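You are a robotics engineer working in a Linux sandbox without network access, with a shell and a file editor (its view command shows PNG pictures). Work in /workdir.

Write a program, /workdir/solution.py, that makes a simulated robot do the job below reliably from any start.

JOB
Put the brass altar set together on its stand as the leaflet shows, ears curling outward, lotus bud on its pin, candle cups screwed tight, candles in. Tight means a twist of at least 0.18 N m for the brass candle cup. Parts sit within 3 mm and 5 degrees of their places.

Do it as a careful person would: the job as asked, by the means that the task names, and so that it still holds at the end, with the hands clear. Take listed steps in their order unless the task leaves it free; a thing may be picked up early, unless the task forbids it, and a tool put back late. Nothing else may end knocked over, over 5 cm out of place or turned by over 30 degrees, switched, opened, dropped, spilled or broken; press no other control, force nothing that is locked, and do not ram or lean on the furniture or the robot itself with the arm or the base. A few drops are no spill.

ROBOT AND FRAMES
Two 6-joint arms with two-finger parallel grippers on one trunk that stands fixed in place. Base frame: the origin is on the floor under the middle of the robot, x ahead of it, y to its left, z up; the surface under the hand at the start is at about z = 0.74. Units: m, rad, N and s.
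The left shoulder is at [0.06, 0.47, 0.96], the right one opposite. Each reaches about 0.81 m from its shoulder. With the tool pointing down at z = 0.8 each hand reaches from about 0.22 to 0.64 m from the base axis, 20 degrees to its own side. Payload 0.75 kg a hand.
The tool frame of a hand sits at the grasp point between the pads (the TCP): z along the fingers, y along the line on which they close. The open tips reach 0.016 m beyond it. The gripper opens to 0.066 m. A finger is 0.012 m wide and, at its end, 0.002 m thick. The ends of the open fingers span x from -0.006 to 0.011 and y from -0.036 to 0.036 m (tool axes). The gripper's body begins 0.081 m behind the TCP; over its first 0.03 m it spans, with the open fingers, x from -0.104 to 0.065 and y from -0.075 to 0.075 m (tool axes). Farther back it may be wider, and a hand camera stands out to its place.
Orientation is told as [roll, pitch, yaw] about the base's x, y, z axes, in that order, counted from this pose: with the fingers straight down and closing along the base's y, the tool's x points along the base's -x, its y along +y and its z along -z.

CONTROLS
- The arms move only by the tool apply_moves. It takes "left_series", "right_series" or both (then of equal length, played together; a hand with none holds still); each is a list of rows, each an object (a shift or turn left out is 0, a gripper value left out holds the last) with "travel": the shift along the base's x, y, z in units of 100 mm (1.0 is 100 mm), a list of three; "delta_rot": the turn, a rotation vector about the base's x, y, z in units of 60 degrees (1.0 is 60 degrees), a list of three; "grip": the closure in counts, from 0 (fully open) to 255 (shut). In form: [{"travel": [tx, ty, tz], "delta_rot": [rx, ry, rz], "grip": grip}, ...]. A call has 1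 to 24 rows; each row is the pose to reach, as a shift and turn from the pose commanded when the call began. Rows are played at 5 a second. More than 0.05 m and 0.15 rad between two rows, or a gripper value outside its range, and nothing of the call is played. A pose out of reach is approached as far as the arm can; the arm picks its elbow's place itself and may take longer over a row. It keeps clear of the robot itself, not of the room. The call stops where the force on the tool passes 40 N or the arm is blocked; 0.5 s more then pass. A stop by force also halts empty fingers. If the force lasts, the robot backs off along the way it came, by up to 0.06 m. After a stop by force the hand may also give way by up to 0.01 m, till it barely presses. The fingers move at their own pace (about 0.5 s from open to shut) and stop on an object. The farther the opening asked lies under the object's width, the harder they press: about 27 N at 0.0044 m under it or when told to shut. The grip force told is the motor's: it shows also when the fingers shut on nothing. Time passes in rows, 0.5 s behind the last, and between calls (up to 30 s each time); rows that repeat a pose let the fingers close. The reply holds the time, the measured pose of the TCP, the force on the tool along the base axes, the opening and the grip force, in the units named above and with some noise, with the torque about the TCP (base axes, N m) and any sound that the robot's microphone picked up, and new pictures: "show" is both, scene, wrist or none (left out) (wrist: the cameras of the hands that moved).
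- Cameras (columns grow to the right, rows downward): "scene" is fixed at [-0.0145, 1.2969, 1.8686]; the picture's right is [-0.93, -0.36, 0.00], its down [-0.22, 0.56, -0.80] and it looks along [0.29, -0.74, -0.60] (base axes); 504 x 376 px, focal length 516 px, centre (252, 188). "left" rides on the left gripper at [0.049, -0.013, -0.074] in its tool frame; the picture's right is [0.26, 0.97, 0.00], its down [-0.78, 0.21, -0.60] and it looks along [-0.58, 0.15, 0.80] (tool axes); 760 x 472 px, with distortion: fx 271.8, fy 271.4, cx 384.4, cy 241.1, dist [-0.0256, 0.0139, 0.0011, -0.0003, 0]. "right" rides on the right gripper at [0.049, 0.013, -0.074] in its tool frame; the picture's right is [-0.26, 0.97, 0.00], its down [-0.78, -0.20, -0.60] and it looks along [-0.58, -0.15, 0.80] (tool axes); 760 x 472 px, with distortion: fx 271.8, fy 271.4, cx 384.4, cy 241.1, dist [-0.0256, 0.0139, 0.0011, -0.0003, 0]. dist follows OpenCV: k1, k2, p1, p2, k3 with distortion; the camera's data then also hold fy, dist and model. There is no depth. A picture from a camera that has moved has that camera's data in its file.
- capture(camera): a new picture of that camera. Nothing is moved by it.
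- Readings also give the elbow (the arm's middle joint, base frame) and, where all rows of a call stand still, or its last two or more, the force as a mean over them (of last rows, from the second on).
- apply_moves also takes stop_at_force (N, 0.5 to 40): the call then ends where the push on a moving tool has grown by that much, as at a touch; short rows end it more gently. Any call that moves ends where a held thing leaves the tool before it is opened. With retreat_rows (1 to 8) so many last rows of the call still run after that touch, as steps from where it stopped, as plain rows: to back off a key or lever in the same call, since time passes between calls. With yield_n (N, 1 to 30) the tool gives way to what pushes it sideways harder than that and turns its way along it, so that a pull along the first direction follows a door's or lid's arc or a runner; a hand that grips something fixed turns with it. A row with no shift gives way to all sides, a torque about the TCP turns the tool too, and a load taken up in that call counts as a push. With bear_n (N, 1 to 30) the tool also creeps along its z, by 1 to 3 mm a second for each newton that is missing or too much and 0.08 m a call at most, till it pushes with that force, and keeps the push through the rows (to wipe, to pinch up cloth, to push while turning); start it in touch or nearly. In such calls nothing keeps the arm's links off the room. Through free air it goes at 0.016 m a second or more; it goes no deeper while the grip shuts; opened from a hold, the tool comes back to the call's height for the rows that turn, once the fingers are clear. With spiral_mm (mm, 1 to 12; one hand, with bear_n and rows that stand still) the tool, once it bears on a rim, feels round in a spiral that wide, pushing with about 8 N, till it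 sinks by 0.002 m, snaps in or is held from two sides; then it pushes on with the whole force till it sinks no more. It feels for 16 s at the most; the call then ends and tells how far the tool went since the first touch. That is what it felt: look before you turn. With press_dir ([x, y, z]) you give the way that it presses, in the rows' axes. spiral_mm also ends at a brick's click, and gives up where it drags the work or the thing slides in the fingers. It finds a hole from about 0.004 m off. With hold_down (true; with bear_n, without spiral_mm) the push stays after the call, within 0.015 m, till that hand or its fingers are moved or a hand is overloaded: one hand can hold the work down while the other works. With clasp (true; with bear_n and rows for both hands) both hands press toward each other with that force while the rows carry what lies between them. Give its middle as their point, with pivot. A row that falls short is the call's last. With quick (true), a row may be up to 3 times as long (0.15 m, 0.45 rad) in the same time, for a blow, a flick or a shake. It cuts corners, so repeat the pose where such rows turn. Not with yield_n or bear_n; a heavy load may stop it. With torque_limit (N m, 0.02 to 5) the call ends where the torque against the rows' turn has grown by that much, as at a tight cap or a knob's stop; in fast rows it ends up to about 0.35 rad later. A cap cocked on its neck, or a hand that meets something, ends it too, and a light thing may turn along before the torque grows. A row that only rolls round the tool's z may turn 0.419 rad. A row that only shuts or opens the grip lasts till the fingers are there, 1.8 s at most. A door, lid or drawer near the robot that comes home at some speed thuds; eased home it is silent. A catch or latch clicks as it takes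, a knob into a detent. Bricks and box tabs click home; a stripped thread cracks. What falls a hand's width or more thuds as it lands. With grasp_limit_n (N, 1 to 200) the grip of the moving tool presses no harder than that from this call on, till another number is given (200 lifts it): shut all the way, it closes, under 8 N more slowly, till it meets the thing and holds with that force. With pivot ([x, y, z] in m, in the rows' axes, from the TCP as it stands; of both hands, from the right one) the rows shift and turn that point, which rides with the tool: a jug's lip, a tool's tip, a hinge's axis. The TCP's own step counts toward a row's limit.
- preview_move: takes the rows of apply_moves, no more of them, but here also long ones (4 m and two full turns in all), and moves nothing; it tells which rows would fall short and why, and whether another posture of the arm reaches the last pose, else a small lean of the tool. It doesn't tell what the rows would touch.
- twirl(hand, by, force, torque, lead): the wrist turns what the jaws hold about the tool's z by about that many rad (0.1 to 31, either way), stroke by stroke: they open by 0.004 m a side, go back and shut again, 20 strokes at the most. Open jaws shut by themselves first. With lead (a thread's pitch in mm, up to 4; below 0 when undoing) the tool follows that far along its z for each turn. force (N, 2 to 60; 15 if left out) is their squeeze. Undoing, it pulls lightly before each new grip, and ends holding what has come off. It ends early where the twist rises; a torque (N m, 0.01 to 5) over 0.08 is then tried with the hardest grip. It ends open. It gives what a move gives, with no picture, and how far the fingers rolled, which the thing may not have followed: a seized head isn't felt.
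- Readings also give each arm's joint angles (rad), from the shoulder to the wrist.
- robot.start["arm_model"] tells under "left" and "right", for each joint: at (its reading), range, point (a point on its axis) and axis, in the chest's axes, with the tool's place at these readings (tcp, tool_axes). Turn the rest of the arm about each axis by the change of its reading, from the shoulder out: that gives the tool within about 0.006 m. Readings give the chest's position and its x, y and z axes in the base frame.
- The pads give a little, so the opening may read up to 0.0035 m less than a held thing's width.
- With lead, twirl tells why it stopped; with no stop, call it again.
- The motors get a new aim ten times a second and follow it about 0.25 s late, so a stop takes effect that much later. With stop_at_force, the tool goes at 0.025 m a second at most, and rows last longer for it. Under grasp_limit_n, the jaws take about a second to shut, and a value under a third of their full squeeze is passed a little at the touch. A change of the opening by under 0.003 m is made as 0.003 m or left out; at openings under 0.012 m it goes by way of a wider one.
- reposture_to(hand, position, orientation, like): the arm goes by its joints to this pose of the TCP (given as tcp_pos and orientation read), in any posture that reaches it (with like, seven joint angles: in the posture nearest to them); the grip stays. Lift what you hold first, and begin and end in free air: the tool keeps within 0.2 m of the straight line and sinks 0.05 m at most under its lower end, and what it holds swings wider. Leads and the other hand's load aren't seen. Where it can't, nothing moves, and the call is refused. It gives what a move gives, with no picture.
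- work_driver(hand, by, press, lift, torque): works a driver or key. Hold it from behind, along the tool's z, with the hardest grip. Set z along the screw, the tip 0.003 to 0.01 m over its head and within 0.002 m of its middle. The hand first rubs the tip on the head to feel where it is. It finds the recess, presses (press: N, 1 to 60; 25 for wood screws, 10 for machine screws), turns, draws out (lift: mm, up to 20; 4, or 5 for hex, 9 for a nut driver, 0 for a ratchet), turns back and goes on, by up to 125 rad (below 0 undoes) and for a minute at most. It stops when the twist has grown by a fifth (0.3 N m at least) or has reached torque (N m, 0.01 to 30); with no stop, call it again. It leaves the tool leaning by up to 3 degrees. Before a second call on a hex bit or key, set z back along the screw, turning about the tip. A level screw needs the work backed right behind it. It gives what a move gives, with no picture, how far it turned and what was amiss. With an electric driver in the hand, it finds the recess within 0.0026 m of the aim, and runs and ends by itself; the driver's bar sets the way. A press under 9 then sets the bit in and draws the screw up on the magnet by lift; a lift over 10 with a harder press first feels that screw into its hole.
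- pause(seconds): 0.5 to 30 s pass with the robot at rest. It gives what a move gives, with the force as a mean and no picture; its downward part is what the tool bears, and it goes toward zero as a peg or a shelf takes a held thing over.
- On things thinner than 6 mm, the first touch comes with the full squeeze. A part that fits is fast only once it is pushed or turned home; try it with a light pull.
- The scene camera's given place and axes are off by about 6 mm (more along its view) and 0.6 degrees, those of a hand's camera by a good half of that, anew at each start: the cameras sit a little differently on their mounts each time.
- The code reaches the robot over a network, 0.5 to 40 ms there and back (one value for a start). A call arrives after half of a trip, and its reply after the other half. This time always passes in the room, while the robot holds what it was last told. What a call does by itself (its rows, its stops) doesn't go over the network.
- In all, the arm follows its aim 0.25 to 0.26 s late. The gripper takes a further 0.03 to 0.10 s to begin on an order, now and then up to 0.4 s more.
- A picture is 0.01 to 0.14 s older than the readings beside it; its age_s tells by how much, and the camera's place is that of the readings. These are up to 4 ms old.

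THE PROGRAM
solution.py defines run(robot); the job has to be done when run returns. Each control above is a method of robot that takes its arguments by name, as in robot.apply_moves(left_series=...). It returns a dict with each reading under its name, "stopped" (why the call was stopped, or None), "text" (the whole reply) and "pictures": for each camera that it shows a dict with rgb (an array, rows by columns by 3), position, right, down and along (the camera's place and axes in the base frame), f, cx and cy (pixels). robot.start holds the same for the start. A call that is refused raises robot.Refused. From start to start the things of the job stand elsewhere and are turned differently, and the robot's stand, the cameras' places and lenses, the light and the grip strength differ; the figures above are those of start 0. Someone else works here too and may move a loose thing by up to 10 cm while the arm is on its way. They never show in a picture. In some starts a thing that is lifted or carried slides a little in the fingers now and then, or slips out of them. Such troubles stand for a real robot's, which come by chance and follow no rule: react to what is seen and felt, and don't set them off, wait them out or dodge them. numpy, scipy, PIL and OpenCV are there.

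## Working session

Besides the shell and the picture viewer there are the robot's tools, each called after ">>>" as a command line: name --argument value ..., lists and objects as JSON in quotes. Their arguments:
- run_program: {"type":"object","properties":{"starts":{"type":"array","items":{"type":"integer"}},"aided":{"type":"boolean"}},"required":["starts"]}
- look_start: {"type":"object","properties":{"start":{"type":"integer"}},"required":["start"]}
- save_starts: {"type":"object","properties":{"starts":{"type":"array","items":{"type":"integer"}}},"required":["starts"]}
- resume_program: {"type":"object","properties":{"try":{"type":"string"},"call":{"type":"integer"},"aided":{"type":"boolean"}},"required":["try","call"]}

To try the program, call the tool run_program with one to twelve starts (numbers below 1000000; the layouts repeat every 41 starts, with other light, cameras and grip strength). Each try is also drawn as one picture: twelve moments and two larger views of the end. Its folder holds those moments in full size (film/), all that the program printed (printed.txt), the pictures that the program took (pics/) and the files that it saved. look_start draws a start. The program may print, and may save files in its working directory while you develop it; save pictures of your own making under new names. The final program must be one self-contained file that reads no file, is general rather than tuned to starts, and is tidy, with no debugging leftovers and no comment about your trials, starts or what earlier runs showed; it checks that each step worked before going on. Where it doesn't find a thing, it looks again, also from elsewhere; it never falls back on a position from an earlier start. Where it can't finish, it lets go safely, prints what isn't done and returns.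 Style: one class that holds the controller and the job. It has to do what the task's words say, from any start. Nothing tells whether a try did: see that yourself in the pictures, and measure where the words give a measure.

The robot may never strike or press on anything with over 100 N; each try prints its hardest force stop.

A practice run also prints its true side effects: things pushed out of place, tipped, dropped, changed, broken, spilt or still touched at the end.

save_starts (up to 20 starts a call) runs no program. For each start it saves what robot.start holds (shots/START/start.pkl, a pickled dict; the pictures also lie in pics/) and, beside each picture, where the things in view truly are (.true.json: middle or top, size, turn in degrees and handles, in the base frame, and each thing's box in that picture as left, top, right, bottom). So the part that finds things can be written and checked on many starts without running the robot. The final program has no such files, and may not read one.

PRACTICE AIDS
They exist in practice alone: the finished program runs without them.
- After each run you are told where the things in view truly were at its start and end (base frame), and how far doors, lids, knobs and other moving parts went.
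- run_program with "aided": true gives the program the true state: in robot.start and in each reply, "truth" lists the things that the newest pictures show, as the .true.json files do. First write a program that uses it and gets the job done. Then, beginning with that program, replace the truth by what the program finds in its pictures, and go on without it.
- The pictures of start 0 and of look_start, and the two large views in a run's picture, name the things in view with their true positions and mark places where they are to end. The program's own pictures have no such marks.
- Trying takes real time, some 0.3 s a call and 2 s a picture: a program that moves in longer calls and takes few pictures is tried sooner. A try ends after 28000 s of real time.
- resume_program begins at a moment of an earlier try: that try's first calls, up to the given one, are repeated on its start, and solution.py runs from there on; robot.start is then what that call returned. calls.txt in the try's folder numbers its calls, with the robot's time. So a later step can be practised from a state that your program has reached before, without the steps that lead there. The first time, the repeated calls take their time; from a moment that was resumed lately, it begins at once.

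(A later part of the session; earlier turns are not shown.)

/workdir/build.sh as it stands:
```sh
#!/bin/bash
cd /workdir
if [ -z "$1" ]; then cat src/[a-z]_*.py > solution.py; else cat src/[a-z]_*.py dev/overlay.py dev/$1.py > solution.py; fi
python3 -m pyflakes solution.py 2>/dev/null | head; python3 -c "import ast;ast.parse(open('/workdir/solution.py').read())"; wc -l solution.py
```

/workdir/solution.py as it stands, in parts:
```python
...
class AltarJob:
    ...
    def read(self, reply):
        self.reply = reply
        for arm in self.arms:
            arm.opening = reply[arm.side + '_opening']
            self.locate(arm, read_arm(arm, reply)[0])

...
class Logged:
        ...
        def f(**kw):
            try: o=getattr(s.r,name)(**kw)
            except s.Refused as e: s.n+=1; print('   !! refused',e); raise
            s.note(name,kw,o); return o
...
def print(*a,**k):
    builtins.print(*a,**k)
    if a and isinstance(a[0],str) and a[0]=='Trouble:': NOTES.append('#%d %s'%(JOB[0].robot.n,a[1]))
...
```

```bash
cd /workdir && cat src/j_job.py && cat dev/e13.py dev/e18.py && cat dev/overlay.py
```

```text
    # ------------------------------------------------------------ the whole job

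    def make(self, move):
        if move.seat:
            self.pick(move)
            self.put(move.arm, move.seat)
        else:
            self.push(move)
        if not move.seat or (move.thing.kind != 'ear' and move.seat.local[2, 2] < 0.99):
            self.lose(move.thing)
            self.survey()
        elif self.look(move.arm, move.thing, doubt(5, 5, 8, 8)):
            self.confirm(move.thing)
        else:
            raise RuntimeError(f'the {move.thing.kind} is not where it was left')

    def step(self):
        """Takes the leaflet's next step; tells whether there was one."""
        for kind in ORDER:
            for cup in self.mounted(kind):
                if kind == 'cup' and cup.twist < TIGHT:
                    self.screw(cup)
                    return True
            if self.seats(kind):
                self.make(self.next_move(kind))
                return True
        return False

    def clear_hands(self):
        for arm in self.arms:
            if arm.held:
                self.set_aside(arm)
            if self.reply[arm.side + '_finger_force'] > 3:
                self.grip(arm, open_for(arm.opening))

    def work(self):
        """Frees the hands, looks at the table anew and works through what is left of the leaflet."""
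        self.clear_hands()
        self.survey()
        for move in filter(None, map(self.early_move, self.loose())):
            self.make(move)
        if all(self.step() for _ in range(STEPS)):
            raise RuntimeError('the parts do not stay in their places')

    def withdraw(self):
        self.clear_hands()
        self.park(self.arms)

    def persist(self, task):
        """Begins a task again after each trouble, until several tries in a row have brought no more parts into place."""
        most, self.setbacks = 0, 0
        while self.setbacks < PATIENCE:
            try:
                return task()
            except (RuntimeError, self.robot.Refused) as trouble:
                print('Trouble:', trouble)
            count = sum(thing.done for thing in self.things)
            most, self.setbacks = max(most, count), 0 if count > most else self.setbacks + 1

    def assemble(self):
        self.persist(self.work)
        self.persist(self.withdraw)
        missing = [kind for kind in ORDER if len(self.mounted(kind)) < count_of(kind)]
        loose = ['cup not tight' for cup in self.mounted('cup') if cup.twist < TIGHT]
        undone = [f'{kind} not in its place' for kind in missing] + loose
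        print('Not done: ' + ', '.join(undone) + '.' if undone else 'The altar set stands complete.')


def run(robot):
    AltarJob(robot).assemble()
def run(robot):
    job=begin(robot); play_out(job,job.assemble)
class Drop(Dev):
    def put(s,arm,seat):
        t=arm.held
        if seat.final and t.kind in s.drop:
            s.drop.remove(t.kind); c,p=s.release_path(arm,seat); way=s.route(arm,joints_for(arm,p[5],joints_for(arm,p[2])))
            Q=np.vstack([np.linspace(a,b,12) for a,b in zip([arm.q,*way],way)]); z=true_pose(arm,Q)[:,2,3]; i=np.argmax(z>min(.84,z.max()-.01))
            s.travel(arm,Q[i]); print('FORCED DROP',t.kind,place_of(t)[:3,3]*1e3); s.play(arm,np.linspace(arm.aim,arm.aim+np.array([0,0,0,0,-25,20])*DEG,5)[1:],grip=0); s.robot.pause(seconds=2); s.grip(arm,0)
            raise RuntimeError('forced drop of '+t.kind)
        return Dev.put(s,arm,seat)
def run(robot):
    job=begin(robot); job.__class__=Drop; rng=np.random.default_rng(int(abs(robot.start['left_tcp_pos'][0])*1e5))
    job.drop=list(rng.choice(['bell','vase','pan','neck','cup'],2,replace=False))+list(rng.choice(['pot','ear','lid','bud','candle'],2,replace=False)); print(job.drop)
    play_out(job,job.assemble)

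import pickle,time,os,traceback
np.set_printoptions(suppress=True,precision=1,linewidth=200)
K6=np.array([1e3]*3+[57.3]*3)
class Logged:
    def __init__(s,robot,first=0):
        s.r=robot; s.start=robot.start; s.Refused=robot.Refused; s.log=[]; s.n=first-1; s.note('start',{},robot.start)
    def note(s,name,kw,o):
        s.n+=1; o['n']=s.n
        d={k:v for k,v in o.items() if k!='pictures'}; d['pictures']={h:{k:v for k,v in p.items() if k!='rgb'} for h,p in o.get('pictures',{}).items()}
        s.log.append((name,kw,d))
        if o.get('stopped') or 'out of reach' in o.get('text',''): print('   !! #%d'%s.n,o.get('stopped'),[l for l in o['text'].split('\n') if 'reach' in l])
        for l in o.get('text','').split('\n'):
            if 'sound' in l.lower() or 'heard' in l.lower(): print('   ~~ #%d'%s.n,l)
    def __getattr__(s,name):
        def f(**kw):
            try: o=getattr(s.r,name)(**kw)
            except s.Refused as e: s.n+=1; print('   !! refused',e); raise
            s.note(name,kw,o); return o
        return f
    def save(s): pickle.dump(s.log,open('log.pkl','wb'))
def state_of(job):
    d={k:v for k,v in vars(job).items() if k not in('robot','shapes','grasps','reply','views')}
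    return d
class Dev(AltarJob):
    verbose=True
    def checkpoint(s,tag=''):
        n=s.robot.n; os.makedirs('ck',exist_ok=True); import gzip
        pickle.dump(state_of(s),gzip.open('ck/%d.pkl'%n,'wb',1)); print('CK #%d t=%.0f rss %d'%(n,s.reply['t'],__import__('resource').getrusage(0).ru_maxrss/1e3),tag)
    def truth_near(s,thing):
        c=carry(place_of(thing),thing.shape.middle[None])[0]
        T=[t for t in s.reply.get('truth',[]) if thing.kind in t['name'] and not(thing.kind=='candle' and 'cup' in t['name'])]
        if not T: return ''
        t=min(T,key=lambda t:norm(t['centre']-c)); return 'true %s z%s tilt %s yaw %s'%(np.array(t['centre'][:2])*1e3,np.array(t.get('foot_top_z',0))*1e3-740,t.get('tilt'),t.get('yaw'))
    def observe(s,view,thing,*a,**k):
        before=thing.local; f=AltarJob.observe(s,view,thing,*a,**k); s.seen.append((thing,f,before)); return f
    def snap(s,arm):
        s.seen=[]; v=AltarJob.snap(s,arm); s.last=v; return v
    def look(s,arm,target,*a,**k):
        r=AltarJob.look(s,arm,target,*a,**k); T=place_of(target)
        s.looks.append(Record(n=s.robot.n,side=arm.side,pose=s.last.pose,tool=arm.local,opening=arm.opening,things=[(t.kind,place_of(t)) for t in s.things],target=s.things.index(target) if target in s.things else -1))
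        f=[f for t,f,b in s.seen if t is target][-1]; st=[f for t,f,b in s.seen if t is s.stand]
        bad=' '.join('%s:%.2f'%(t.kind,f.support) for t,f,b in s.seen if f.count>30 and not f.taken and t is not target)
        print('  look #%d %s sup %.2f n%d sur %.1f step %s | stand %s | at %s lean %.1f'%(s.robot.n,target.kind,f.support,f.count,f.surprise,f.step*K6,'%.2f %.1f'%(st[0].support,st[0].surprise) if st else '',(T[:3,3]-TABLE*UP)*1e3,np.degrees(np.arccos(min(1,T[2,2])))),s.truth_near(target),('bad '+bad) if bad else '')
        return r
    def glide(s,arm,goal,*a,**k):
        r=AltarJob.glide(s,arm,goal,*a,**k)
        if s.verbose: print('    glide #%d z %.1f err %s F %s'%(s.robot.n,goal[2,3]*1e3-740,gap(arm.local,goal)*K6,np.array(s.reply[arm.side+'_contact_force'])),'lags',*['%.2f/%.2f'%tuple(x) for x in np.degrees(arm.lags[1:3])])
        return r
    def swing(s,arm,q):
        q0=arm.q
        try: AltarJob.swing(s,arm,q)
        except s.robot.Refused: print('   from',np.degrees(q0),'to',np.degrees(q)); raise
        if s.verbose: print('    swing #%d %s q %s miss %s'%(s.robot.n,arm.side,np.degrees(q).round().astype(int),np.degrees(q-arm.q)))
    def grip(s,arm,*a,**k):
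        AltarJob.grip(s,arm,*a,**k); print('    grip #%d open %.1f force %.1f'%(s.robot.n,arm.opening*1e3,s.reply[arm.side+'_finger_force']))
    def wind(s,st,a0,angle,**k):
        r=AltarJob.wind(s,st,a0,angle,**k); arm=st.arm
        if arm.opening<.03: print('    wind #%d to %.0f twist %.2f err %s F %s'%(s.robot.n,np.degrees(angle),r,gap(arm.local,upright(*place_of(st.cup)[:3,3],angle)@st.hold)*K6,np.array(s.reply[arm.side+'_contact_force'])))
        return r
    def best_stroke(s,cup):
        st=AltarJob.best_stroke(s,cup); print('STROKE',st.arm.side,'half %.0f tilt %.0f cost %.1f'%(np.degrees(st.half),np.degrees(np.arccos(-st.hold[2,2])),st.cost)); return st
    def step(s):
        s.checkpoint(); return AltarJob.step(s)
    def survey(s):
        t=time.process_time(); AltarJob.survey(s); print('SURVEY %d cpu %.0f:'%(s.surveys,time.process_time()-t),' '.join('%s(%.0f,%.0f)'%(t.kind,*place_of(t)[:2,3]*1e3) for t in s.things if not t.done))
    def pick(s,m):
        T=m.path[2]; print('PICK %s %s at %s cost %.1f tilt %.0f head %.0f -> %s %s'%(m.thing.kind,m.arm.side,place_of(m.thing)[:2,3]*1e3,m.cost,np.degrees(np.arccos(-T[2,2])),np.degrees(np.arctan2(T[1,2],T[0,2])),'seat' if m.seat.final else 'relay',place_of(m.seat)[:2,3]*1e3))
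        return AltarJob.pick(s,m)
    def push(s,m):
        print('PUSH',m.thing.kind,m.arm.side,place_of(m.thing)[:3,3]*1e3,gap(m.path[5],m.path[2])[:3]*1e3,m.cost); NOTES.append('push '+m.thing.kind); return AltarJob.push(s,m)
def begin(robot,resume=None):
    if resume:
        import gzip
        tag,n=resume; job=Dev.__new__(Dev); vars(job).update(pickle.load(gzip.open('/workdir/runs/%s/ck/%d.pkl'%(tag,n))))
        job.robot=Logged(robot,n); job.shapes=make_shapes(); job.grasps={k:make_grasps(k) for k in ORDER}; job.seen=[]; job.looks=[]
        for t in job.things: t.shape=job.shapes[t.kind]; vars(t).setdefault('twist',0.0)
        if not hasattr(job,'surveys'):
            job.surveys=1
            for a in job.arms: a.lags=np.zeros((6,2)); a.lag_spread=LAG_DOUBT[:, None] ** 2 * np.eye(2)
        vars(job).setdefault('fallen',set()); job.suspects=[]; job.stand.done=True; job.read(robot.start)
    else:
        Dev.seen=[]; job=Dev(Logged(robot)); job.looks=[]; job.seen=[]
    return job
_state_of=state_of
def state_of(job): return {k:v for k,v in _state_of(job).items() if k not in('seen','looks','last')}
def finish(job):
    job.robot.save(); pickle.dump(job.looks,open('looks.pkl','wb'))
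WANT=dict(bell=(135,791),vase=(135,828),pan=(135,858),neck=(135,878),cup=(135,907),candle=(135,937.5),pot=(0,807),ear=(61.5,846),lid=(0,862),bud=(0,895))
def verdict(job):
    T={}
    for cam in('scene','left','right'):
        for t in job.robot.capture(camera=cam).get('truth',[]): T[tuple(t['centre'])]=t
    T=list(T.values()); kind=lambda t:next((k for k in ORDER if k in t['name']),None)
    B=[np.array(t['centre'])*1e3 for t in T if kind(t)=='bell']
    if len(B)<2: return print('VERDICT no truth',len(T))
    c=(B[0]+B[1])/2; u=(B[0]-B[1])/norm(B[0]-B[1]); out=[]; n=0; worst=(0,0)
    for t in T:
        k=kind(t)
        if k is None or 'holder' in t['name'] or 'block' in t['name']: continue
        p=np.array(t['centre'])*1e3; a=(p-c)@u; e=norm(c+u*np.sign(a)*WANT[k][0]+UP*(WANT[k][1]-c[2])-p); n+=1
        dy=abs((t['yaw']-np.degrees(np.arctan2(u[1],u[0]))+90)%180-90) if k in('pot','ear','lid') else 0
        if e>2.6 or t['tilt']>4 or dy>4: out.append('%s off %.1f tilt %d yaw %.0f'%(k,e,t['tilt'],dy))
        else: worst=(max(worst[0],e),max(worst[1],t['tilt'],dy))
    print('VERDICT %d seen, worst %.1f mm %.0f deg, twists %s'%(n,*worst,['%.2f'%t.twist for t in job.mounted('cup')]),'BAD(%d) '%len(out)+'; '.join(out[:3]) if out else 'OK')
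import builtins
NOTES=[]
def print(*a,**k):
    builtins.print(*a,**k)
    if a and isinstance(a[0],str) and a[0]=='Trouble:': NOTES.append('#%d %s'%(JOB[0].robot.n,a[1]))
JOB=[]
def play_out(job,work):
    JOB.append(job)
    try: work()
    except Exception: traceback.print_exc(file=__import__('sys').stdout); NOTES.append(traceback.format_exc()[-300:])
    print('\n'*1800,end=''); print('; '.join(NOTES)[:600]); verdict(job); finish(job)
```

```bash
cd /workdir && python3 -m pyflakes --version; cat > dev/names.py <<'EOF'
import ast,builtins,symtable,sys,re
src=open('/workdir/solution.py').read(); top=symtable.symtable(src,'s','exec')
defined={s.get_name() for s in top.get_symbols() if s.is_assigned() or s.is_imported() or s.is_namespace()}
used=set()
def walk(t):
    for s in t.get_symbols():
        n=s.get_name()
        if s.is_global() and s.is_referenced():
            used.add(n)
            if n not in defined and not hasattr(builtins,n): print('undefined',n,'in',t.get_name())
        if t.get_type()=='function' and s.is_local() and not s.is_referenced() and n!='_' and not n.startswith('.') and not any(n in [x.get_name() for x in c.get_symbols() if x.is_free()] for c in t.get_children()): print('unused local',n,'in',t.get_name())
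    for c in t.get_children(): walk(c)
walk(top)
print('unused globals',sorted(defined-used-{'run'}))
tree=ast.parse(src)
for c in tree.body:
    if isinstance(c,ast.ClassDef) and c.name=='AltarJob':
        meth={f.name for f in c.body if isinstance(f,ast.FunctionDef)}
        st={n.attr for n in ast.walk(c) if isinstance(n,ast.Attribute) and isinstance(n.value,ast.Name) and n.value.id=='self' and isinstance(n.ctx,ast.Store)}
        ld={n.attr for n in ast.walk(c) if isinstance(n,ast.Attribute) and isinstance(n.value,ast.Name) and n.value.id=='self' and isinstance(n.ctx,ast.Load)}
        print('self undefined',ld-meth-st,'unused',(meth|st)-ld-{'__init__','assemble'})
EOF
python dev/names.py; sed -i 's#python3 -m pyflakes solution.py 2>/dev/null | head;#python3 dev/names.py;#' build.sh
```

```text
unused local x in lathe
unused local y in lathe
unused local count in lathe
unused local x in block
unused local y in block
unused local half_width in prism
unused local probes in make_shape
unused local soft in make_view
unused local view in fit
unused local shape in fit
unused local pose in fit
unused local spread in fit
unused local others in fit
unused local wide in tumbled_poses
unused local spots in tumbled_poses
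unused local turns in tumbled_poses
unused local others in fitted_support
unused local root in fitted_support
unused local point in clearest
unused local points in bore_shows
unused local height in mounts
unused local length in make_grasps
unused local side in hand_spheres
unused local tools in handling_path
unused local away in handling_path
unused local shift in handling_path
unused local ends in stations
unused local self in mask_fingers
unused local without in scenery
unused local self in spot_stand
unused local self in explain
unused local kind in pick_out
unused local known in unfound
unused local lost in forget
unused local self in path_costs
unused local rise in handlings
unused local kind in mounted
unused local kinds in loose
unused local pose in takes
unused local built in takes
unused local costs in takes
unused local taken in halts
unused local holder in halts
unused local spot in halts
unused local seat in best_relay
unused local seats in next_move
unused local ways in next_move
unused local grip in play
unused local self in lead
unused local self in learn_lags
unused local self in load
unused local arm in make_way
unused local b in look
unused local b in genexpr
unused globals []
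self undefined set() unused set()
python3.13: No module named pyflakes
```

```bash
cd /workdir && sed -i '/unused local/d' dev/names.py && ./build.sh e13
```

```text
unused globals []
self undefined set() unused set()
2023 solution.py
```

>>> run_program --starts '[124,133,145,159,166,134,135,138]' --aided true

```text
start 124: the program ran to its end; ended at 41 s after 39 calls; force stops 0; side effects: none; picture: runs/039_start124/film.png
truly, at the start (base frame, m): brass bell piece middle [0.553, 0.244, 0.755], turned -31.0 degrees; brass vase piece middle [0.395, -0.309, 0.763], turned -50.0 degrees; brass drip pan middle [0.462, 0.276, 0.747], turned 14.0 degrees; brass neck piece middle [0.588, -0.033, 0.752], turned -19.0 degrees; red altar candle middle [0.245, -0.249, 0.775], turned -84.0 degrees; brass censer ear middle [0.283, -0.175, 0.748], turned -76.0 degrees; brass bell piece middle [0.575, -0.406, 0.755], turned 80.0 degrees; brass vase piece middle [0.4, 0.201, 0.763], turned -72.0 degrees; brass drip pan middle [0.492, -0.437, 0.747], turned 70.0 degrees; brass neck piece middle [0.35, -0.133, 0.752], turned 5.0 degrees; red altar candle middle [0.249, -0.293, 0.775], turned -84.0 degrees; brass censer ear middle [0.262, -0.412, 0.774], turned -84.0 degrees; brass censer pot middle [0.295, 0.257, 0.777], turned -76.0 degrees; brass censer lid middle [0.342, -0.045, 0.765], turned 0.0 degrees; brass lotus bud middle [0.592, -0.153, 0.758], turned 1.0 degrees; brass candle cup middle [0.316, 0.063, 0.757], turned -166.0 degrees
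truly, at the end (base frame, m): brass bell piece middle [0.553, 0.244, 0.755], turned -31.0 degrees; brass vase piece middle [0.395, -0.309, 0.763], turned -50.0 degrees; brass drip pan middle [0.462, 0.276, 0.747], turned 14.0 degrees; brass neck piece middle [0.588, -0.033, 0.752], turned -19.0 degrees; red altar candle middle [0.245, -0.249, 0.775], turned -84.0 degrees; brass censer ear middle [0.283, -0.175, 0.748], turned -76.0 degrees; brass bell piece middle [0.575, -0.406, 0.755], turned 80.0 degrees; brass vase piece middle [0.4, 0.201, 0.763], turned -72.0 degrees; brass drip pan middle [0.492, -0.437, 0.747], turned 70.0 degrees; brass neck piece middle [0.35, -0.133, 0.752], turned 5.0 degrees; red altar candle middle [0.249, -0.293, 0.775], turned -84.0 degrees; brass censer ear middle [0.262, -0.412, 0.774], turned -84.0 degrees; brass censer pot middle [0.295, 0.257, 0.777], turned -76.0 degrees; brass censer lid middle [0.342, -0.045, 0.765], turned 0.0 degrees; brass lotus bud middle [0.592, -0.153, 0.758], turned 1.0 degrees; brass candle cup middle [0.316, 0.063, 0.757], turned -166.0 degrees
 its place, pot not in its place, ear not in its place, lid not in its place, bud not in its place, candle not in its place.






















































































































































































































































































































































































































































































































































































































































































































































































































































































































































































































































































































































































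

















































































































































































































































































































































































































































































































































































































































































#4 the right arm has met something; #8 the right arm has met something; #12 the right arm has met something; #16 the right arm has met something; #20 the right arm has met something; #24 the right arm has met something; #26 the left arm has met something; #28 the left arm has met something; #30 the left arm has met something; #32 the left arm has met something; #34 the left arm has met something; #36 the left arm has met something
VERDICT 16 seen, worst 0.0 mm 0 deg, twists [] BAD(16) bell off 193.6 tilt 0 yaw 0; vase off 207.4 tilt 0 yaw 0; pan off 266.7 tilt 0 yaw 0

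start 133: the program ran to its end; ended at 39 s after 39 calls; force stops 0; side effects: none; picture: runs/039_start133/film.png
truly, at the start (base frame, m): brass bell piece middle [0.341, 0.001, 0.755], turned 173.0 degrees; brass vase piece middle [0.556, -0.3, 0.763], turned -123.0 degrees; brass drip pan middle [0.576, 0.275, 0.747], turned -13.0 degrees; brass neck piece middle [0.574, 0.353, 0.752], turned -62.0 degrees; red altar candle middle [0.409, -0.268, 0.775], turned -90.0 degrees; brass censer ear middle [0.313, -0.269, 0.748], turned 95.0 degrees; brass bell piece middle [0.717, -0.401, 0.755], turned 63.0 degrees; brass vase piece middle [0.363, 0.214, 0.763], turned -42.0 degrees; brass drip pan middle [0.551, -0.499, 0.747], turned -177.0 degrees; brass neck piece middle [0.404, -0.11, 0.752], turned 147.0 degrees; red altar candle middle [0.409, -0.312, 0.775], turned -90.0 degrees; brass censer ear middle [0.408, -0.431, 0.774], turned -90.0 degrees; brass censer pot middle [0.464, 0.166, 0.777], turned 86.0 degrees; brass censer lid middle [0.44, -0.039, 0.765], turned 165.0 degrees; brass lotus bud middle [0.684, -0.173, 0.758], turned 76.0 degrees; brass candle cup middle [0.586, 0.428, 0.757], turned 66.0 degrees
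truly, at the end (base frame, m): brass bell piece middle [0.341, 0.001, 0.755], turned 173.0 degrees; brass vase piece middle [0.556, -0.3, 0.763], turned -123.0 degrees; brass drip pan middle [0.576, 0.275, 0.747], turned -13.0 degrees; brass neck piece middle [0.574, 0.353, 0.752], turned -62.0 degrees; red altar candle middle [0.409, -0.268, 0.775], turned -90.0 degrees; brass censer ear middle [0.313, -0.269, 0.748], turned 95.0 degrees; brass bell piece middle [0.717, -0.401, 0.755], turned 63.0 degrees; brass vase piece middle [0.363, 0.214, 0.763], turned -42.0 degrees; brass drip pan middle [0.551, -0.499, 0.747], turned -177.0 degrees; brass neck piece middle [0.404, -0.11, 0.752], turned 147.0 degrees; red altar candle middle [0.409, -0.312, 0.775], turned -90.0 degrees; brass censer ear middle [0.408, -0.431, 0.774], turned -90.0 degrees; brass censer pot middle [0.464, 0.166, 0.777], turned 86.0 degrees; brass censer lid middle [0.44, -0.039, 0.765], turned 165.0 degrees; brass lotus bud middle [0.684, -0.173, 0.758], turned 76.0 degrees; brass candle cup middle [0.586, 0.428, 0.757], turned 66.0 degrees
n its place, pot not in its place, ear not in its place, lid not in its place, bud not in its place, candle not in its place.


















































































































































































































































































































































































































































































































































































































































































































































































































































































































































































































































































































































































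





















































































































































































































































































































































































































































































































































































































































































#4 the right arm has met something; #8 the right arm has met something; #12 the right arm has met something; #16 the right arm has met something; #20 the right arm has met something; #24 the right arm has met something; #26 the left arm has met something; #28 the left arm has met something; #30 the left arm has met something; #32 the left arm has met something; #34 the left arm has met something; #36 the left arm has met something
VERDICT 16 seen, worst 0.0 mm 0 deg, twists [] BAD(16) bell off 144.8 tilt 0 yaw 0; vase off 92.1 tilt 0 yaw 0; pan off 416.4 tilt 0 yaw 0

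start 145: the program ran to its end; ended at 39 s after 39 calls; force stops 0; side effects: none; picture: runs/039_start145/film.png
truly, at the start (base frame, m): brass bell piece middle [0.577, 0.215, 0.755], turned 90.0 degrees; brass vase piece middle [0.694, -0.085, 0.763], turned -30.0 degrees; brass drip pan middle [0.666, 0.292, 0.747], turned -38.0 degrees; brass neck piece middle [0.382, 0.261, 0.752], turned 77.0 degrees; red altar candle middle [0.4, -0.247, 0.775], turned -93.0 degrees; brass censer ear middle [0.334, -0.177, 0.748], turned 152.0 degrees; brass bell piece middle [0.7, -0.346, 0.755], turned -151.0 degrees; brass vase piece middle [0.459, 0.295, 0.763], turned 142.0 degrees; brass neck piece middle [0.683, -0.18, 0.752], turned -22.0 degrees; red altar candle middle [0.397, -0.291, 0.775], turned -93.0 degrees; brass censer ear middle [0.391, -0.41, 0.774], turned -93.0 degrees; brass censer pot middle [0.429, 0.099, 0.777], turned -77.0 degrees; brass censer lid middle [0.463, -0.093, 0.765], turned -93.0 degrees; brass lotus bud middle [0.347, 0.075, 0.758], turned -147.0 degrees; brass candle cup middle [0.396, 0.203, 0.757], turned -110.0 degrees; brass candle cup middle [0.397, -0.008, 0.757], turned 146.0 degrees
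truly, at the end (base frame, m): brass bell piece middle [0.577, 0.215, 0.755], turned 90.0 degrees; brass vase piece middle [0.694, -0.085, 0.763], turned -30.0 degrees; brass drip pan middle [0.666, 0.292, 0.747], turned -38.0 degrees; brass neck piece middle [0.382, 0.261, 0.752], turned 77.0 degrees; red altar candle middle [0.4, -0.247, 0.775], turned -93.0 degrees; brass censer ear middle [0.334, -0.177, 0.748], turned 152.0 degrees; brass bell piece middle [0.7, -0.346, 0.755], turned -151.0 degrees; brass vase piece middle [0.459, 0.295, 0.763], turned 142.0 degrees; brass neck piece middle [0.683, -0.18, 0.752], turned -22.0 degrees; red altar candle middle [0.397, -0.291, 0.775], turned -93.0 degrees; brass censer ear middle [0.391, -0.41, 0.774], turned -93.0 degrees; brass censer pot middle [0.429, 0.099, 0.777], turned -77.0 degrees; brass censer lid middle [0.463, -0.093, 0.765], turned -93.0 degrees; brass lotus bud middle [0.347, 0.075, 0.758], turned -147.0 degrees; brass candle cup middle [0.396, 0.203, 0.757], turned -110.0 degrees; brass candle cup middle [0.397, -0.008, 0.757], turned 146.0 degrees
 its place, pot not in its place, ear not in its place, lid not in its place, bud not in its place, candle not in its place.
















































































































































































































































































































































































































































































































































































































































































































































































































































































































































































































































































































































































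























































































































































































































































































































































































































































































































































































































































































#4 the right arm has met something; #8 the right arm has met something; #12 the right arm has met something; #16 the right arm has met something; #20 the right arm has met something; #24 the right arm has met something; #26 the left arm has met something; #28 the left arm has met something; #30 the left arm has met something; #32 the left arm has met something; #34 the left arm has met something; #36 the left arm has met something
VERDICT 16 seen, worst 0.0 mm 0 deg, twists [] BAD(16) bell off 156.4 tilt 0 yaw 0; vase off 132.5 tilt 0 yaw 0; pan off 257.7 tilt 0 yaw 0

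start 159: the program ran to its end; ended at 37 s after 39 calls; force stops 0; side effects: none; picture: runs/039_start159/film.png
truly, at the start (base frame, m): brass bell piece middle [0.42, 0.356, 0.755], turned -51.0 degrees; brass vase piece middle [0.613, -0.245, 0.763], turned -159.0 degrees; brass drip pan middle [0.692, 0.24, 0.747], turned 170.0 degrees; brass neck piece middle [0.36, 0.096, 0.752], turned -135.0 degrees; red altar candle middle [0.401, -0.203, 0.775], turned -82.0 degrees; brass censer ear middle [0.496, -0.255, 0.748], turned 100.0 degrees; brass bell piece middle [0.465, -0.108, 0.755], turned -75.0 degrees; brass vase piece middle [0.446, 0.127, 0.763], turned -111.0 degrees; brass drip pan middle [0.553, -0.355, 0.747], turned 111.0 degrees; brass neck piece middle [0.491, -0.186, 0.752], turned 42.0 degrees; red altar candle middle [0.408, -0.246, 0.775], turned -82.0 degrees; brass censer ear middle [0.425, -0.364, 0.774], turned -82.0 degrees; brass censer pot middle [0.545, 0.329, 0.777], turned 142.0 degrees; brass censer lid middle [0.471, -0.008, 0.765], turned -89.0 degrees; brass lotus bud middle [0.66, -0.185, 0.758], turned 103.0 degrees; brass candle cup middle [0.663, 0.311, 0.757], turned 162.0 degrees
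truly, at the end (base frame, m): brass bell piece middle [0.42, 0.356, 0.755], turned -51.0 degrees; brass vase piece middle [0.613, -0.245, 0.763], turned -159.0 degrees; brass drip pan middle [0.692, 0.24, 0.747], turned 170.0 degrees; brass neck piece middle [0.36, 0.096, 0.752], turned -135.0 degrees; red altar candle middle [0.401, -0.203, 0.775], turned -82.0 degrees; brass censer ear middle [0.496, -0.255, 0.748], turned 100.0 degrees; brass bell piece middle [0.465, -0.108, 0.755], turned -75.0 degrees; brass vase piece middle [0.446, 0.127, 0.763], turned -111.0 degrees; brass drip pan middle [0.553, -0.355, 0.747], turned 111.0 degrees; brass neck piece middle [0.491, -0.186, 0.752], turned 42.0 degrees; red altar candle middle [0.408, -0.246, 0.775], turned -82.0 degrees; brass censer ear middle [0.425, -0.364, 0.774], turned -82.0 degrees; brass censer pot middle [0.545, 0.329, 0.777], turned 142.0 degrees; brass censer lid middle [0.471, -0.008, 0.765], turned -89.0 degrees; brass lotus bud middle [0.66, -0.185, 0.758], turned 103.0 degrees; brass candle cup middle [0.663, 0.311, 0.757], turned 162.0 degrees
 its place, pot not in its place, ear not in its place, lid not in its place, bud not in its place, candle not in its place.














































































































































































































































































































































































































































































































































































































































































































































































































































































































































































































































































































































































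

























































































































































































































































































































































































































































































































































































































































































#4 the right arm has met something; #8 the right arm has met something; #12 the right arm has met something; #16 the right arm has met something; #20 the right arm has met something; #24 the right arm has met something; #26 the left arm has met something; #28 the left arm has met something; #30 the left arm has met something; #32 the left arm has met something; #34 the left arm has met something; #36 the left arm has met something
VERDICT 16 seen, worst 0.0 mm 0 deg, twists [] BAD(16) bell off 104.5 tilt 0 yaw 0; vase off 290.0 tilt 0 yaw 0; pan off 285.6 tilt 0 yaw 0

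start 166: the program ran to its end; ended at 37 s after 39 calls; force stops 0; side effects: none; picture: runs/039_start166/film.png
truly, at the start (base frame, m): brass bell piece middle [0.235, 0.299, 0.755], turned 42.0 degrees; brass vase piece middle [0.545, -0.307, 0.763], turned 171.0 degrees; brass drip pan middle [0.546, 0.276, 0.747], turned -118.0 degrees; brass neck piece middle [0.361, 0.344, 0.752], turned -56.0 degrees; red altar candle middle [0.251, -0.248, 0.775], turned -95.0 degrees; brass censer ear middle [0.479, -0.248, 0.748], turned 104.0 degrees; brass bell piece middle [0.62, -0.382, 0.755], turned -94.0 degrees; brass vase piece middle [0.447, 0.368, 0.763], turned -84.0 degrees; brass drip pan middle [0.386, -0.434, 0.747], turned 130.0 degrees; brass neck piece middle [0.526, -0.188, 0.752], turned -178.0 degrees; red altar candle middle [0.247, -0.292, 0.775], turned -95.0 degrees; brass censer ear middle [0.236, -0.411, 0.774], turned -95.0 degrees; brass censer pot middle [0.274, 0.175, 0.777], turned 135.0 degrees; brass censer lid middle [0.311, 0.022, 0.765], turned 103.0 degrees; brass lotus bud middle [0.324, -0.175, 0.758], turned -79.0 degrees; brass candle cup middle [0.316, 0.414, 0.757], turned 41.0 degrees
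truly, at the end (base frame, m): brass bell piece middle [0.235, 0.299, 0.755], turned 42.0 degrees; brass vase piece middle [0.545, -0.307, 0.763], turned 171.0 degrees; brass drip pan middle [0.546, 0.276, 0.747], turned -118.0 degrees; brass neck piece middle [0.361, 0.344, 0.752], turned -56.0 degrees; red altar candle middle [0.251, -0.248, 0.775], turned -95.0 degrees; brass censer ear middle [0.479, -0.248, 0.748], turned 104.0 degrees; brass bell piece middle [0.62, -0.382, 0.755], turned -94.0 degrees; brass vase piece middle [0.447, 0.368, 0.763], turned -84.0 degrees; brass drip pan middle [0.386, -0.434, 0.747], turned 130.0 degrees; brass neck piece middle [0.526, -0.188, 0.752], turned -178.0 degrees; red altar candle middle [0.247, -0.292, 0.775], turned -95.0 degrees; brass censer ear middle [0.236, -0.411, 0.774], turned -95.0 degrees; brass censer pot middle [0.274, 0.175, 0.777], turned 135.0 degrees; brass censer lid middle [0.311, 0.022, 0.765], turned 103.0 degrees; brass lotus bud middle [0.324, -0.175, 0.758], turned -79.0 degrees; brass candle cup middle [0.316, 0.414, 0.757], turned 41.0 degrees
 its place, pot not in its place, ear not in its place, lid not in its place, bud not in its place, candle not in its place.














































































































































































































































































































































































































































































































































































































































































































































































































































































































































































































































































































































































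

























































































































































































































































































































































































































































































































































































































































































#4 the right arm has met something; #8 the right arm has met something; #12 the right arm has met something; #16 the right arm has met something; #20 the right arm has met something; #24 the right arm has met something; #26 the left arm has met something; #28 the left arm has met something; #30 the left arm has met something; #32 the left arm has met something; #34 the left arm has met something; #36 the left arm has met something
VERDICT 16 seen, worst 0.0 mm 0 deg, twists [] BAD(16) bell off 258.7 tilt 0 yaw 0; vase off 169.5 tilt 0 yaw 0; pan off 294.1 tilt 0 yaw 0

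start 134: the program ran to its end; ended at 40 s after 39 calls; force stops 0; side effects: none; picture: runs/039_start134/film.png
truly, at the start (base frame, m): brass bell piece middle [0.528, 0.144, 0.755], turned 92.0 degrees; brass vase piece middle [0.372, -0.19, 0.763], turned -126.0 degrees; brass drip pan middle [0.279, 0.228, 0.747], turned -116.0 degrees; brass neck piece middle [0.243, 0.141, 0.752], turned -152.0 degrees; red altar candle middle [0.316, -0.327, 0.775], turned -87.0 degrees; brass censer ear middle [0.435, -0.372, 0.748], turned 90.0 degrees; brass bell piece middle [0.235, -0.329, 0.755], turned -118.0 degrees; brass vase piece middle [0.289, 0.048, 0.763], turned -176.0 degrees; brass drip pan middle [0.488, -0.469, 0.747], turned -29.0 degrees; brass neck piece middle [0.4, -0.434, 0.752], turned 52.0 degrees; red altar candle middle [0.319, -0.371, 0.775], turned -87.0 degrees; brass censer ear middle [0.325, -0.49, 0.774], turned -87.0 degrees; brass censer pot middle [0.363, 0.053, 0.777], turned -87.0 degrees; brass censer lid middle [0.293, -0.063, 0.765], turned -19.0 degrees; brass lotus bud middle [0.301, -0.206, 0.758], turned 58.0 degrees; brass candle cup middle [0.426, 0.331, 0.757], turned -115.0 degrees
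truly, at the end (base frame, m): brass bell piece middle [0.528, 0.144, 0.755], turned 92.0 degrees; brass vase piece middle [0.372, -0.19, 0.763], turned -126.0 degrees; brass drip pan middle [0.279, 0.228, 0.747], turned -116.0 degrees; brass neck piece middle [0.243, 0.141, 0.752], turned -152.0 degrees; red altar candle middle [0.316, -0.327, 0.775], turned -87.0 degrees; brass censer ear middle [0.435, -0.372, 0.748], turned 90.0 degrees; brass bell piece middle [0.235, -0.329, 0.755], turned -118.0 degrees; brass vase piece middle [0.289, 0.048, 0.763], turned -176.0 degrees; brass drip pan middle [0.488, -0.469, 0.747], turned -29.0 degrees; brass neck piece middle [0.4, -0.434, 0.752], turned 52.0 degrees; red altar candle middle [0.319, -0.371, 0.775], turned -87.0 degrees; brass censer ear middle [0.325, -0.49, 0.774], turned -87.0 degrees; brass censer pot middle [0.363, 0.053, 0.777], turned -87.0 degrees; brass censer lid middle [0.293, -0.063, 0.765], turned -19.0 degrees; brass lotus bud middle [0.301, -0.206, 0.758], turned 58.0 degrees; brass candle cup middle [0.426, 0.331, 0.757], turned -115.0 degrees
n its place, pot not in its place, ear not in its place, lid not in its place, bud not in its place, candle not in its place.













































































































































































































































































































































































































































































































































































































































































































































































































































































































































































































































































































































































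


























































































































































































































































































































































































































































































































































































































































































#4 the right arm has met something; #8 the right arm has met something; #12 the right arm has met something; #16 the right arm has met something; #20 the right arm has met something; #24 the right arm has met something; #26 the left arm has met something; #28 the left arm has met something; #30 the left arm has met something; #32 the left arm has met something; #34 the left arm has met something; #36 the left arm has met something
VERDICT 16 seen, worst 0.0 mm 0 deg, twists [] BAD(16) bell off 147.7 tilt 0 yaw 0; vase off 91.2 tilt 0 yaw 0; pan off 291.2 tilt 0 yaw 0

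start 135: the program ran to its end; ended at 37 s after 39 calls; force stops 0; side effects: none; picture: runs/039_start135/film.png
truly, at the start (base frame, m): brass bell piece middle [0.276, 0.36, 0.755], turned 0.0 degrees; brass vase piece middle [0.487, -0.117, 0.763], turned -30.0 degrees; brass drip pan middle [0.463, 0.436, 0.747], turned 123.0 degrees; brass neck piece middle [0.524, 0.334, 0.752], turned 66.0 degrees; red altar candle middle [0.367, -0.124, 0.775], turned -108.0 degrees; brass censer ear middle [0.214, -0.135, 0.748], turned 72.0 degrees; brass bell piece middle [0.393, -0.354, 0.755], turned -51.0 degrees; brass vase piece middle [0.253, 0.469, 0.763], turned -81.0 degrees; brass drip pan middle [0.569, -0.259, 0.747], turned -162.0 degrees; brass neck piece middle [0.597, -0.093, 0.752], turned -142.0 degrees; red altar candle middle [0.353, -0.166, 0.775], turned -108.0 degrees; brass censer ear middle [0.315, -0.279, 0.774], turned -108.0 degrees; brass censer pot middle [0.326, 0.211, 0.777], turned 88.0 degrees; brass censer lid middle [0.335, 0.079, 0.765], turned 25.0 degrees; brass lotus bud middle [0.236, 0.007, 0.758], turned 79.0 degrees; brass candle cup middle [0.386, 0.354, 0.757], turned 15.0 degrees
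truly, at the end (base frame, m): brass bell piece middle [0.276, 0.36, 0.755], turned 0.0 degrees; brass vase piece middle [0.487, -0.117, 0.763], turned -30.0 degrees; brass drip pan middle [0.463, 0.436, 0.747], turned 123.0 degrees; brass neck piece middle [0.524, 0.334, 0.752], turned 66.0 degrees; red altar candle middle [0.367, -0.124, 0.775], turned -108.0 degrees; brass censer ear middle [0.214, -0.135, 0.748], turned 72.0 degrees; brass bell piece middle [0.393, -0.354, 0.755], turned -51.0 degrees; brass vase piece middle [0.253, 0.469, 0.763], turned -81.0 degrees; brass drip pan middle [0.569, -0.259, 0.747], turned -162.0 degrees; brass neck piece middle [0.597, -0.093, 0.752], turned -142.0 degrees; red altar candle middle [0.353, -0.166, 0.775], turned -108.0 degrees; brass censer ear middle [0.315, -0.279, 0.774], turned -108.0 degrees; brass censer pot middle [0.326, 0.211, 0.777], turned 88.0 degrees; brass censer lid middle [0.335, 0.079, 0.765], turned 25.0 degrees; brass lotus bud middle [0.236, 0.007, 0.758], turned 79.0 degrees; brass candle cup middle [0.386, 0.354, 0.757], turned 15.0 degrees
 its place, pot not in its place, ear not in its place, lid not in its place, bud not in its place, candle not in its place.


















































































































































































































































































































































































































































































































































































































































































































































































































































































































































































































































































































































































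





















































































































































































































































































































































































































































































































































































































































































#4 the right arm has met something; #8 the right arm has met something; #12 the right arm has met something; #16 the right arm has met something; #20 the right arm has met something; #24 the right arm has met something; #26 the left arm has met something; #28 the left arm has met something; #30 the left arm has met something; #32 the left arm has met something; #34 the left arm has met something; #36 the left arm has met something
VERDICT 16 seen, worst 0.0 mm 0 deg, twists [] BAD(16) bell off 229.6 tilt 0 yaw 0; vase off 146.5 tilt 0 yaw 0; pan off 353.3 tilt 0 yaw 0

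start 138: the program ran to its end; ended at 38 s after 39 calls; force stops 0; side effects: none; picture: runs/039_start138/film.png
truly, at the start (base frame, m): brass bell piece middle [0.593, 0.296, 0.755], turned 101.0 degrees; brass vase piece middle [0.252, -0.252, 0.763], turned 74.0 degrees; brass drip pan middle [0.429, 0.404, 0.747], turned 111.0 degrees; brass neck piece middle [0.365, 0.214, 0.752], turned 54.0 degrees; red altar candle middle [0.315, -0.168, 0.775], turned -90.0 degrees; brass censer ear middle [0.338, -0.055, 0.748], turned -33.0 degrees; brass bell piece middle [0.56, -0.312, 0.755], turned -30.0 degrees; brass vase piece middle [0.581, 0.11, 0.763], turned 177.0 degrees; brass drip pan middle [0.463, -0.373, 0.747], turned -31.0 degrees; brass neck piece middle [0.579, 0.015, 0.752], turned -10.0 degrees; red altar candle middle [0.315, -0.212, 0.775], turned -90.0 degrees; brass censer ear middle [0.315, -0.331, 0.774], turned -90.0 degrees; brass censer pot middle [0.361, 0.057, 0.777], turned -101.0 degrees; brass censer lid middle [0.243, 0.169, 0.765], turned 78.0 degrees; brass lotus bud middle [0.271, 0.064, 0.758], turned 176.0 degrees; brass candle cup middle [0.557, 0.454, 0.757], turned -19.0 degrees
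truly, at the end (base frame, m): brass bell piece middle [0.593, 0.296, 0.755], turned 101.0 degrees; brass vase piece middle [0.252, -0.252, 0.763], turned 74.0 degrees; brass drip pan middle [0.429, 0.404, 0.747], turned 111.0 degrees; brass neck piece middle [0.365, 0.214, 0.752], turned 54.0 degrees; red altar candle middle [0.315, -0.168, 0.775], turned -90.0 degrees; brass censer ear middle [0.338, -0.055, 0.748], turned -33.0 degrees; brass bell piece middle [0.56, -0.312, 0.755], turned -30.0 degrees; brass vase piece middle [0.581, 0.11, 0.763], turned 177.0 degrees; brass drip pan middle [0.463, -0.373, 0.747], turned -31.0 degrees; brass neck piece middle [0.579, 0.015, 0.752], turned -10.0 degrees; red altar candle middle [0.315, -0.212, 0.775], turned -90.0 degrees; brass censer ear middle [0.315, -0.331, 0.774], turned -90.0 degrees; brass censer pot middle [0.361, 0.057, 0.777], turned -101.0 degrees; brass censer lid middle [0.243, 0.169, 0.765], turned 78.0 degrees; brass lotus bud middle [0.271, 0.064, 0.758], turned 176.0 degrees; brass candle cup middle [0.557, 0.454, 0.757], turned -19.0 degrees
 its place, pot not in its place, ear not in its place, lid not in its place, bud not in its place, candle not in its place.



















































































































































































































































































































































































































































































































































































































































































































































































































































































































































































































































































































































































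




















































































































































































































































































































































































































































































































































































































































































#4 the right arm has met something; #8 the right arm has met something; #12 the right arm has met something; #16 the right arm has met something; #20 the right arm has met something; #24 the right arm has met something; #26 the left arm has met something; #28 the left arm has met something; #30 the left arm has met something; #32 the left arm has met something; #34 the left arm has met something; #36 the left arm has met something
VERDICT 16 seen, worst 0.0 mm 0 deg, twists [] BAD(16) bell off 173.2 tilt 0 yaw 0; vase off 341.7 tilt 0 yaw 0; pan off 336.3 tilt 0 yaw 0
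```

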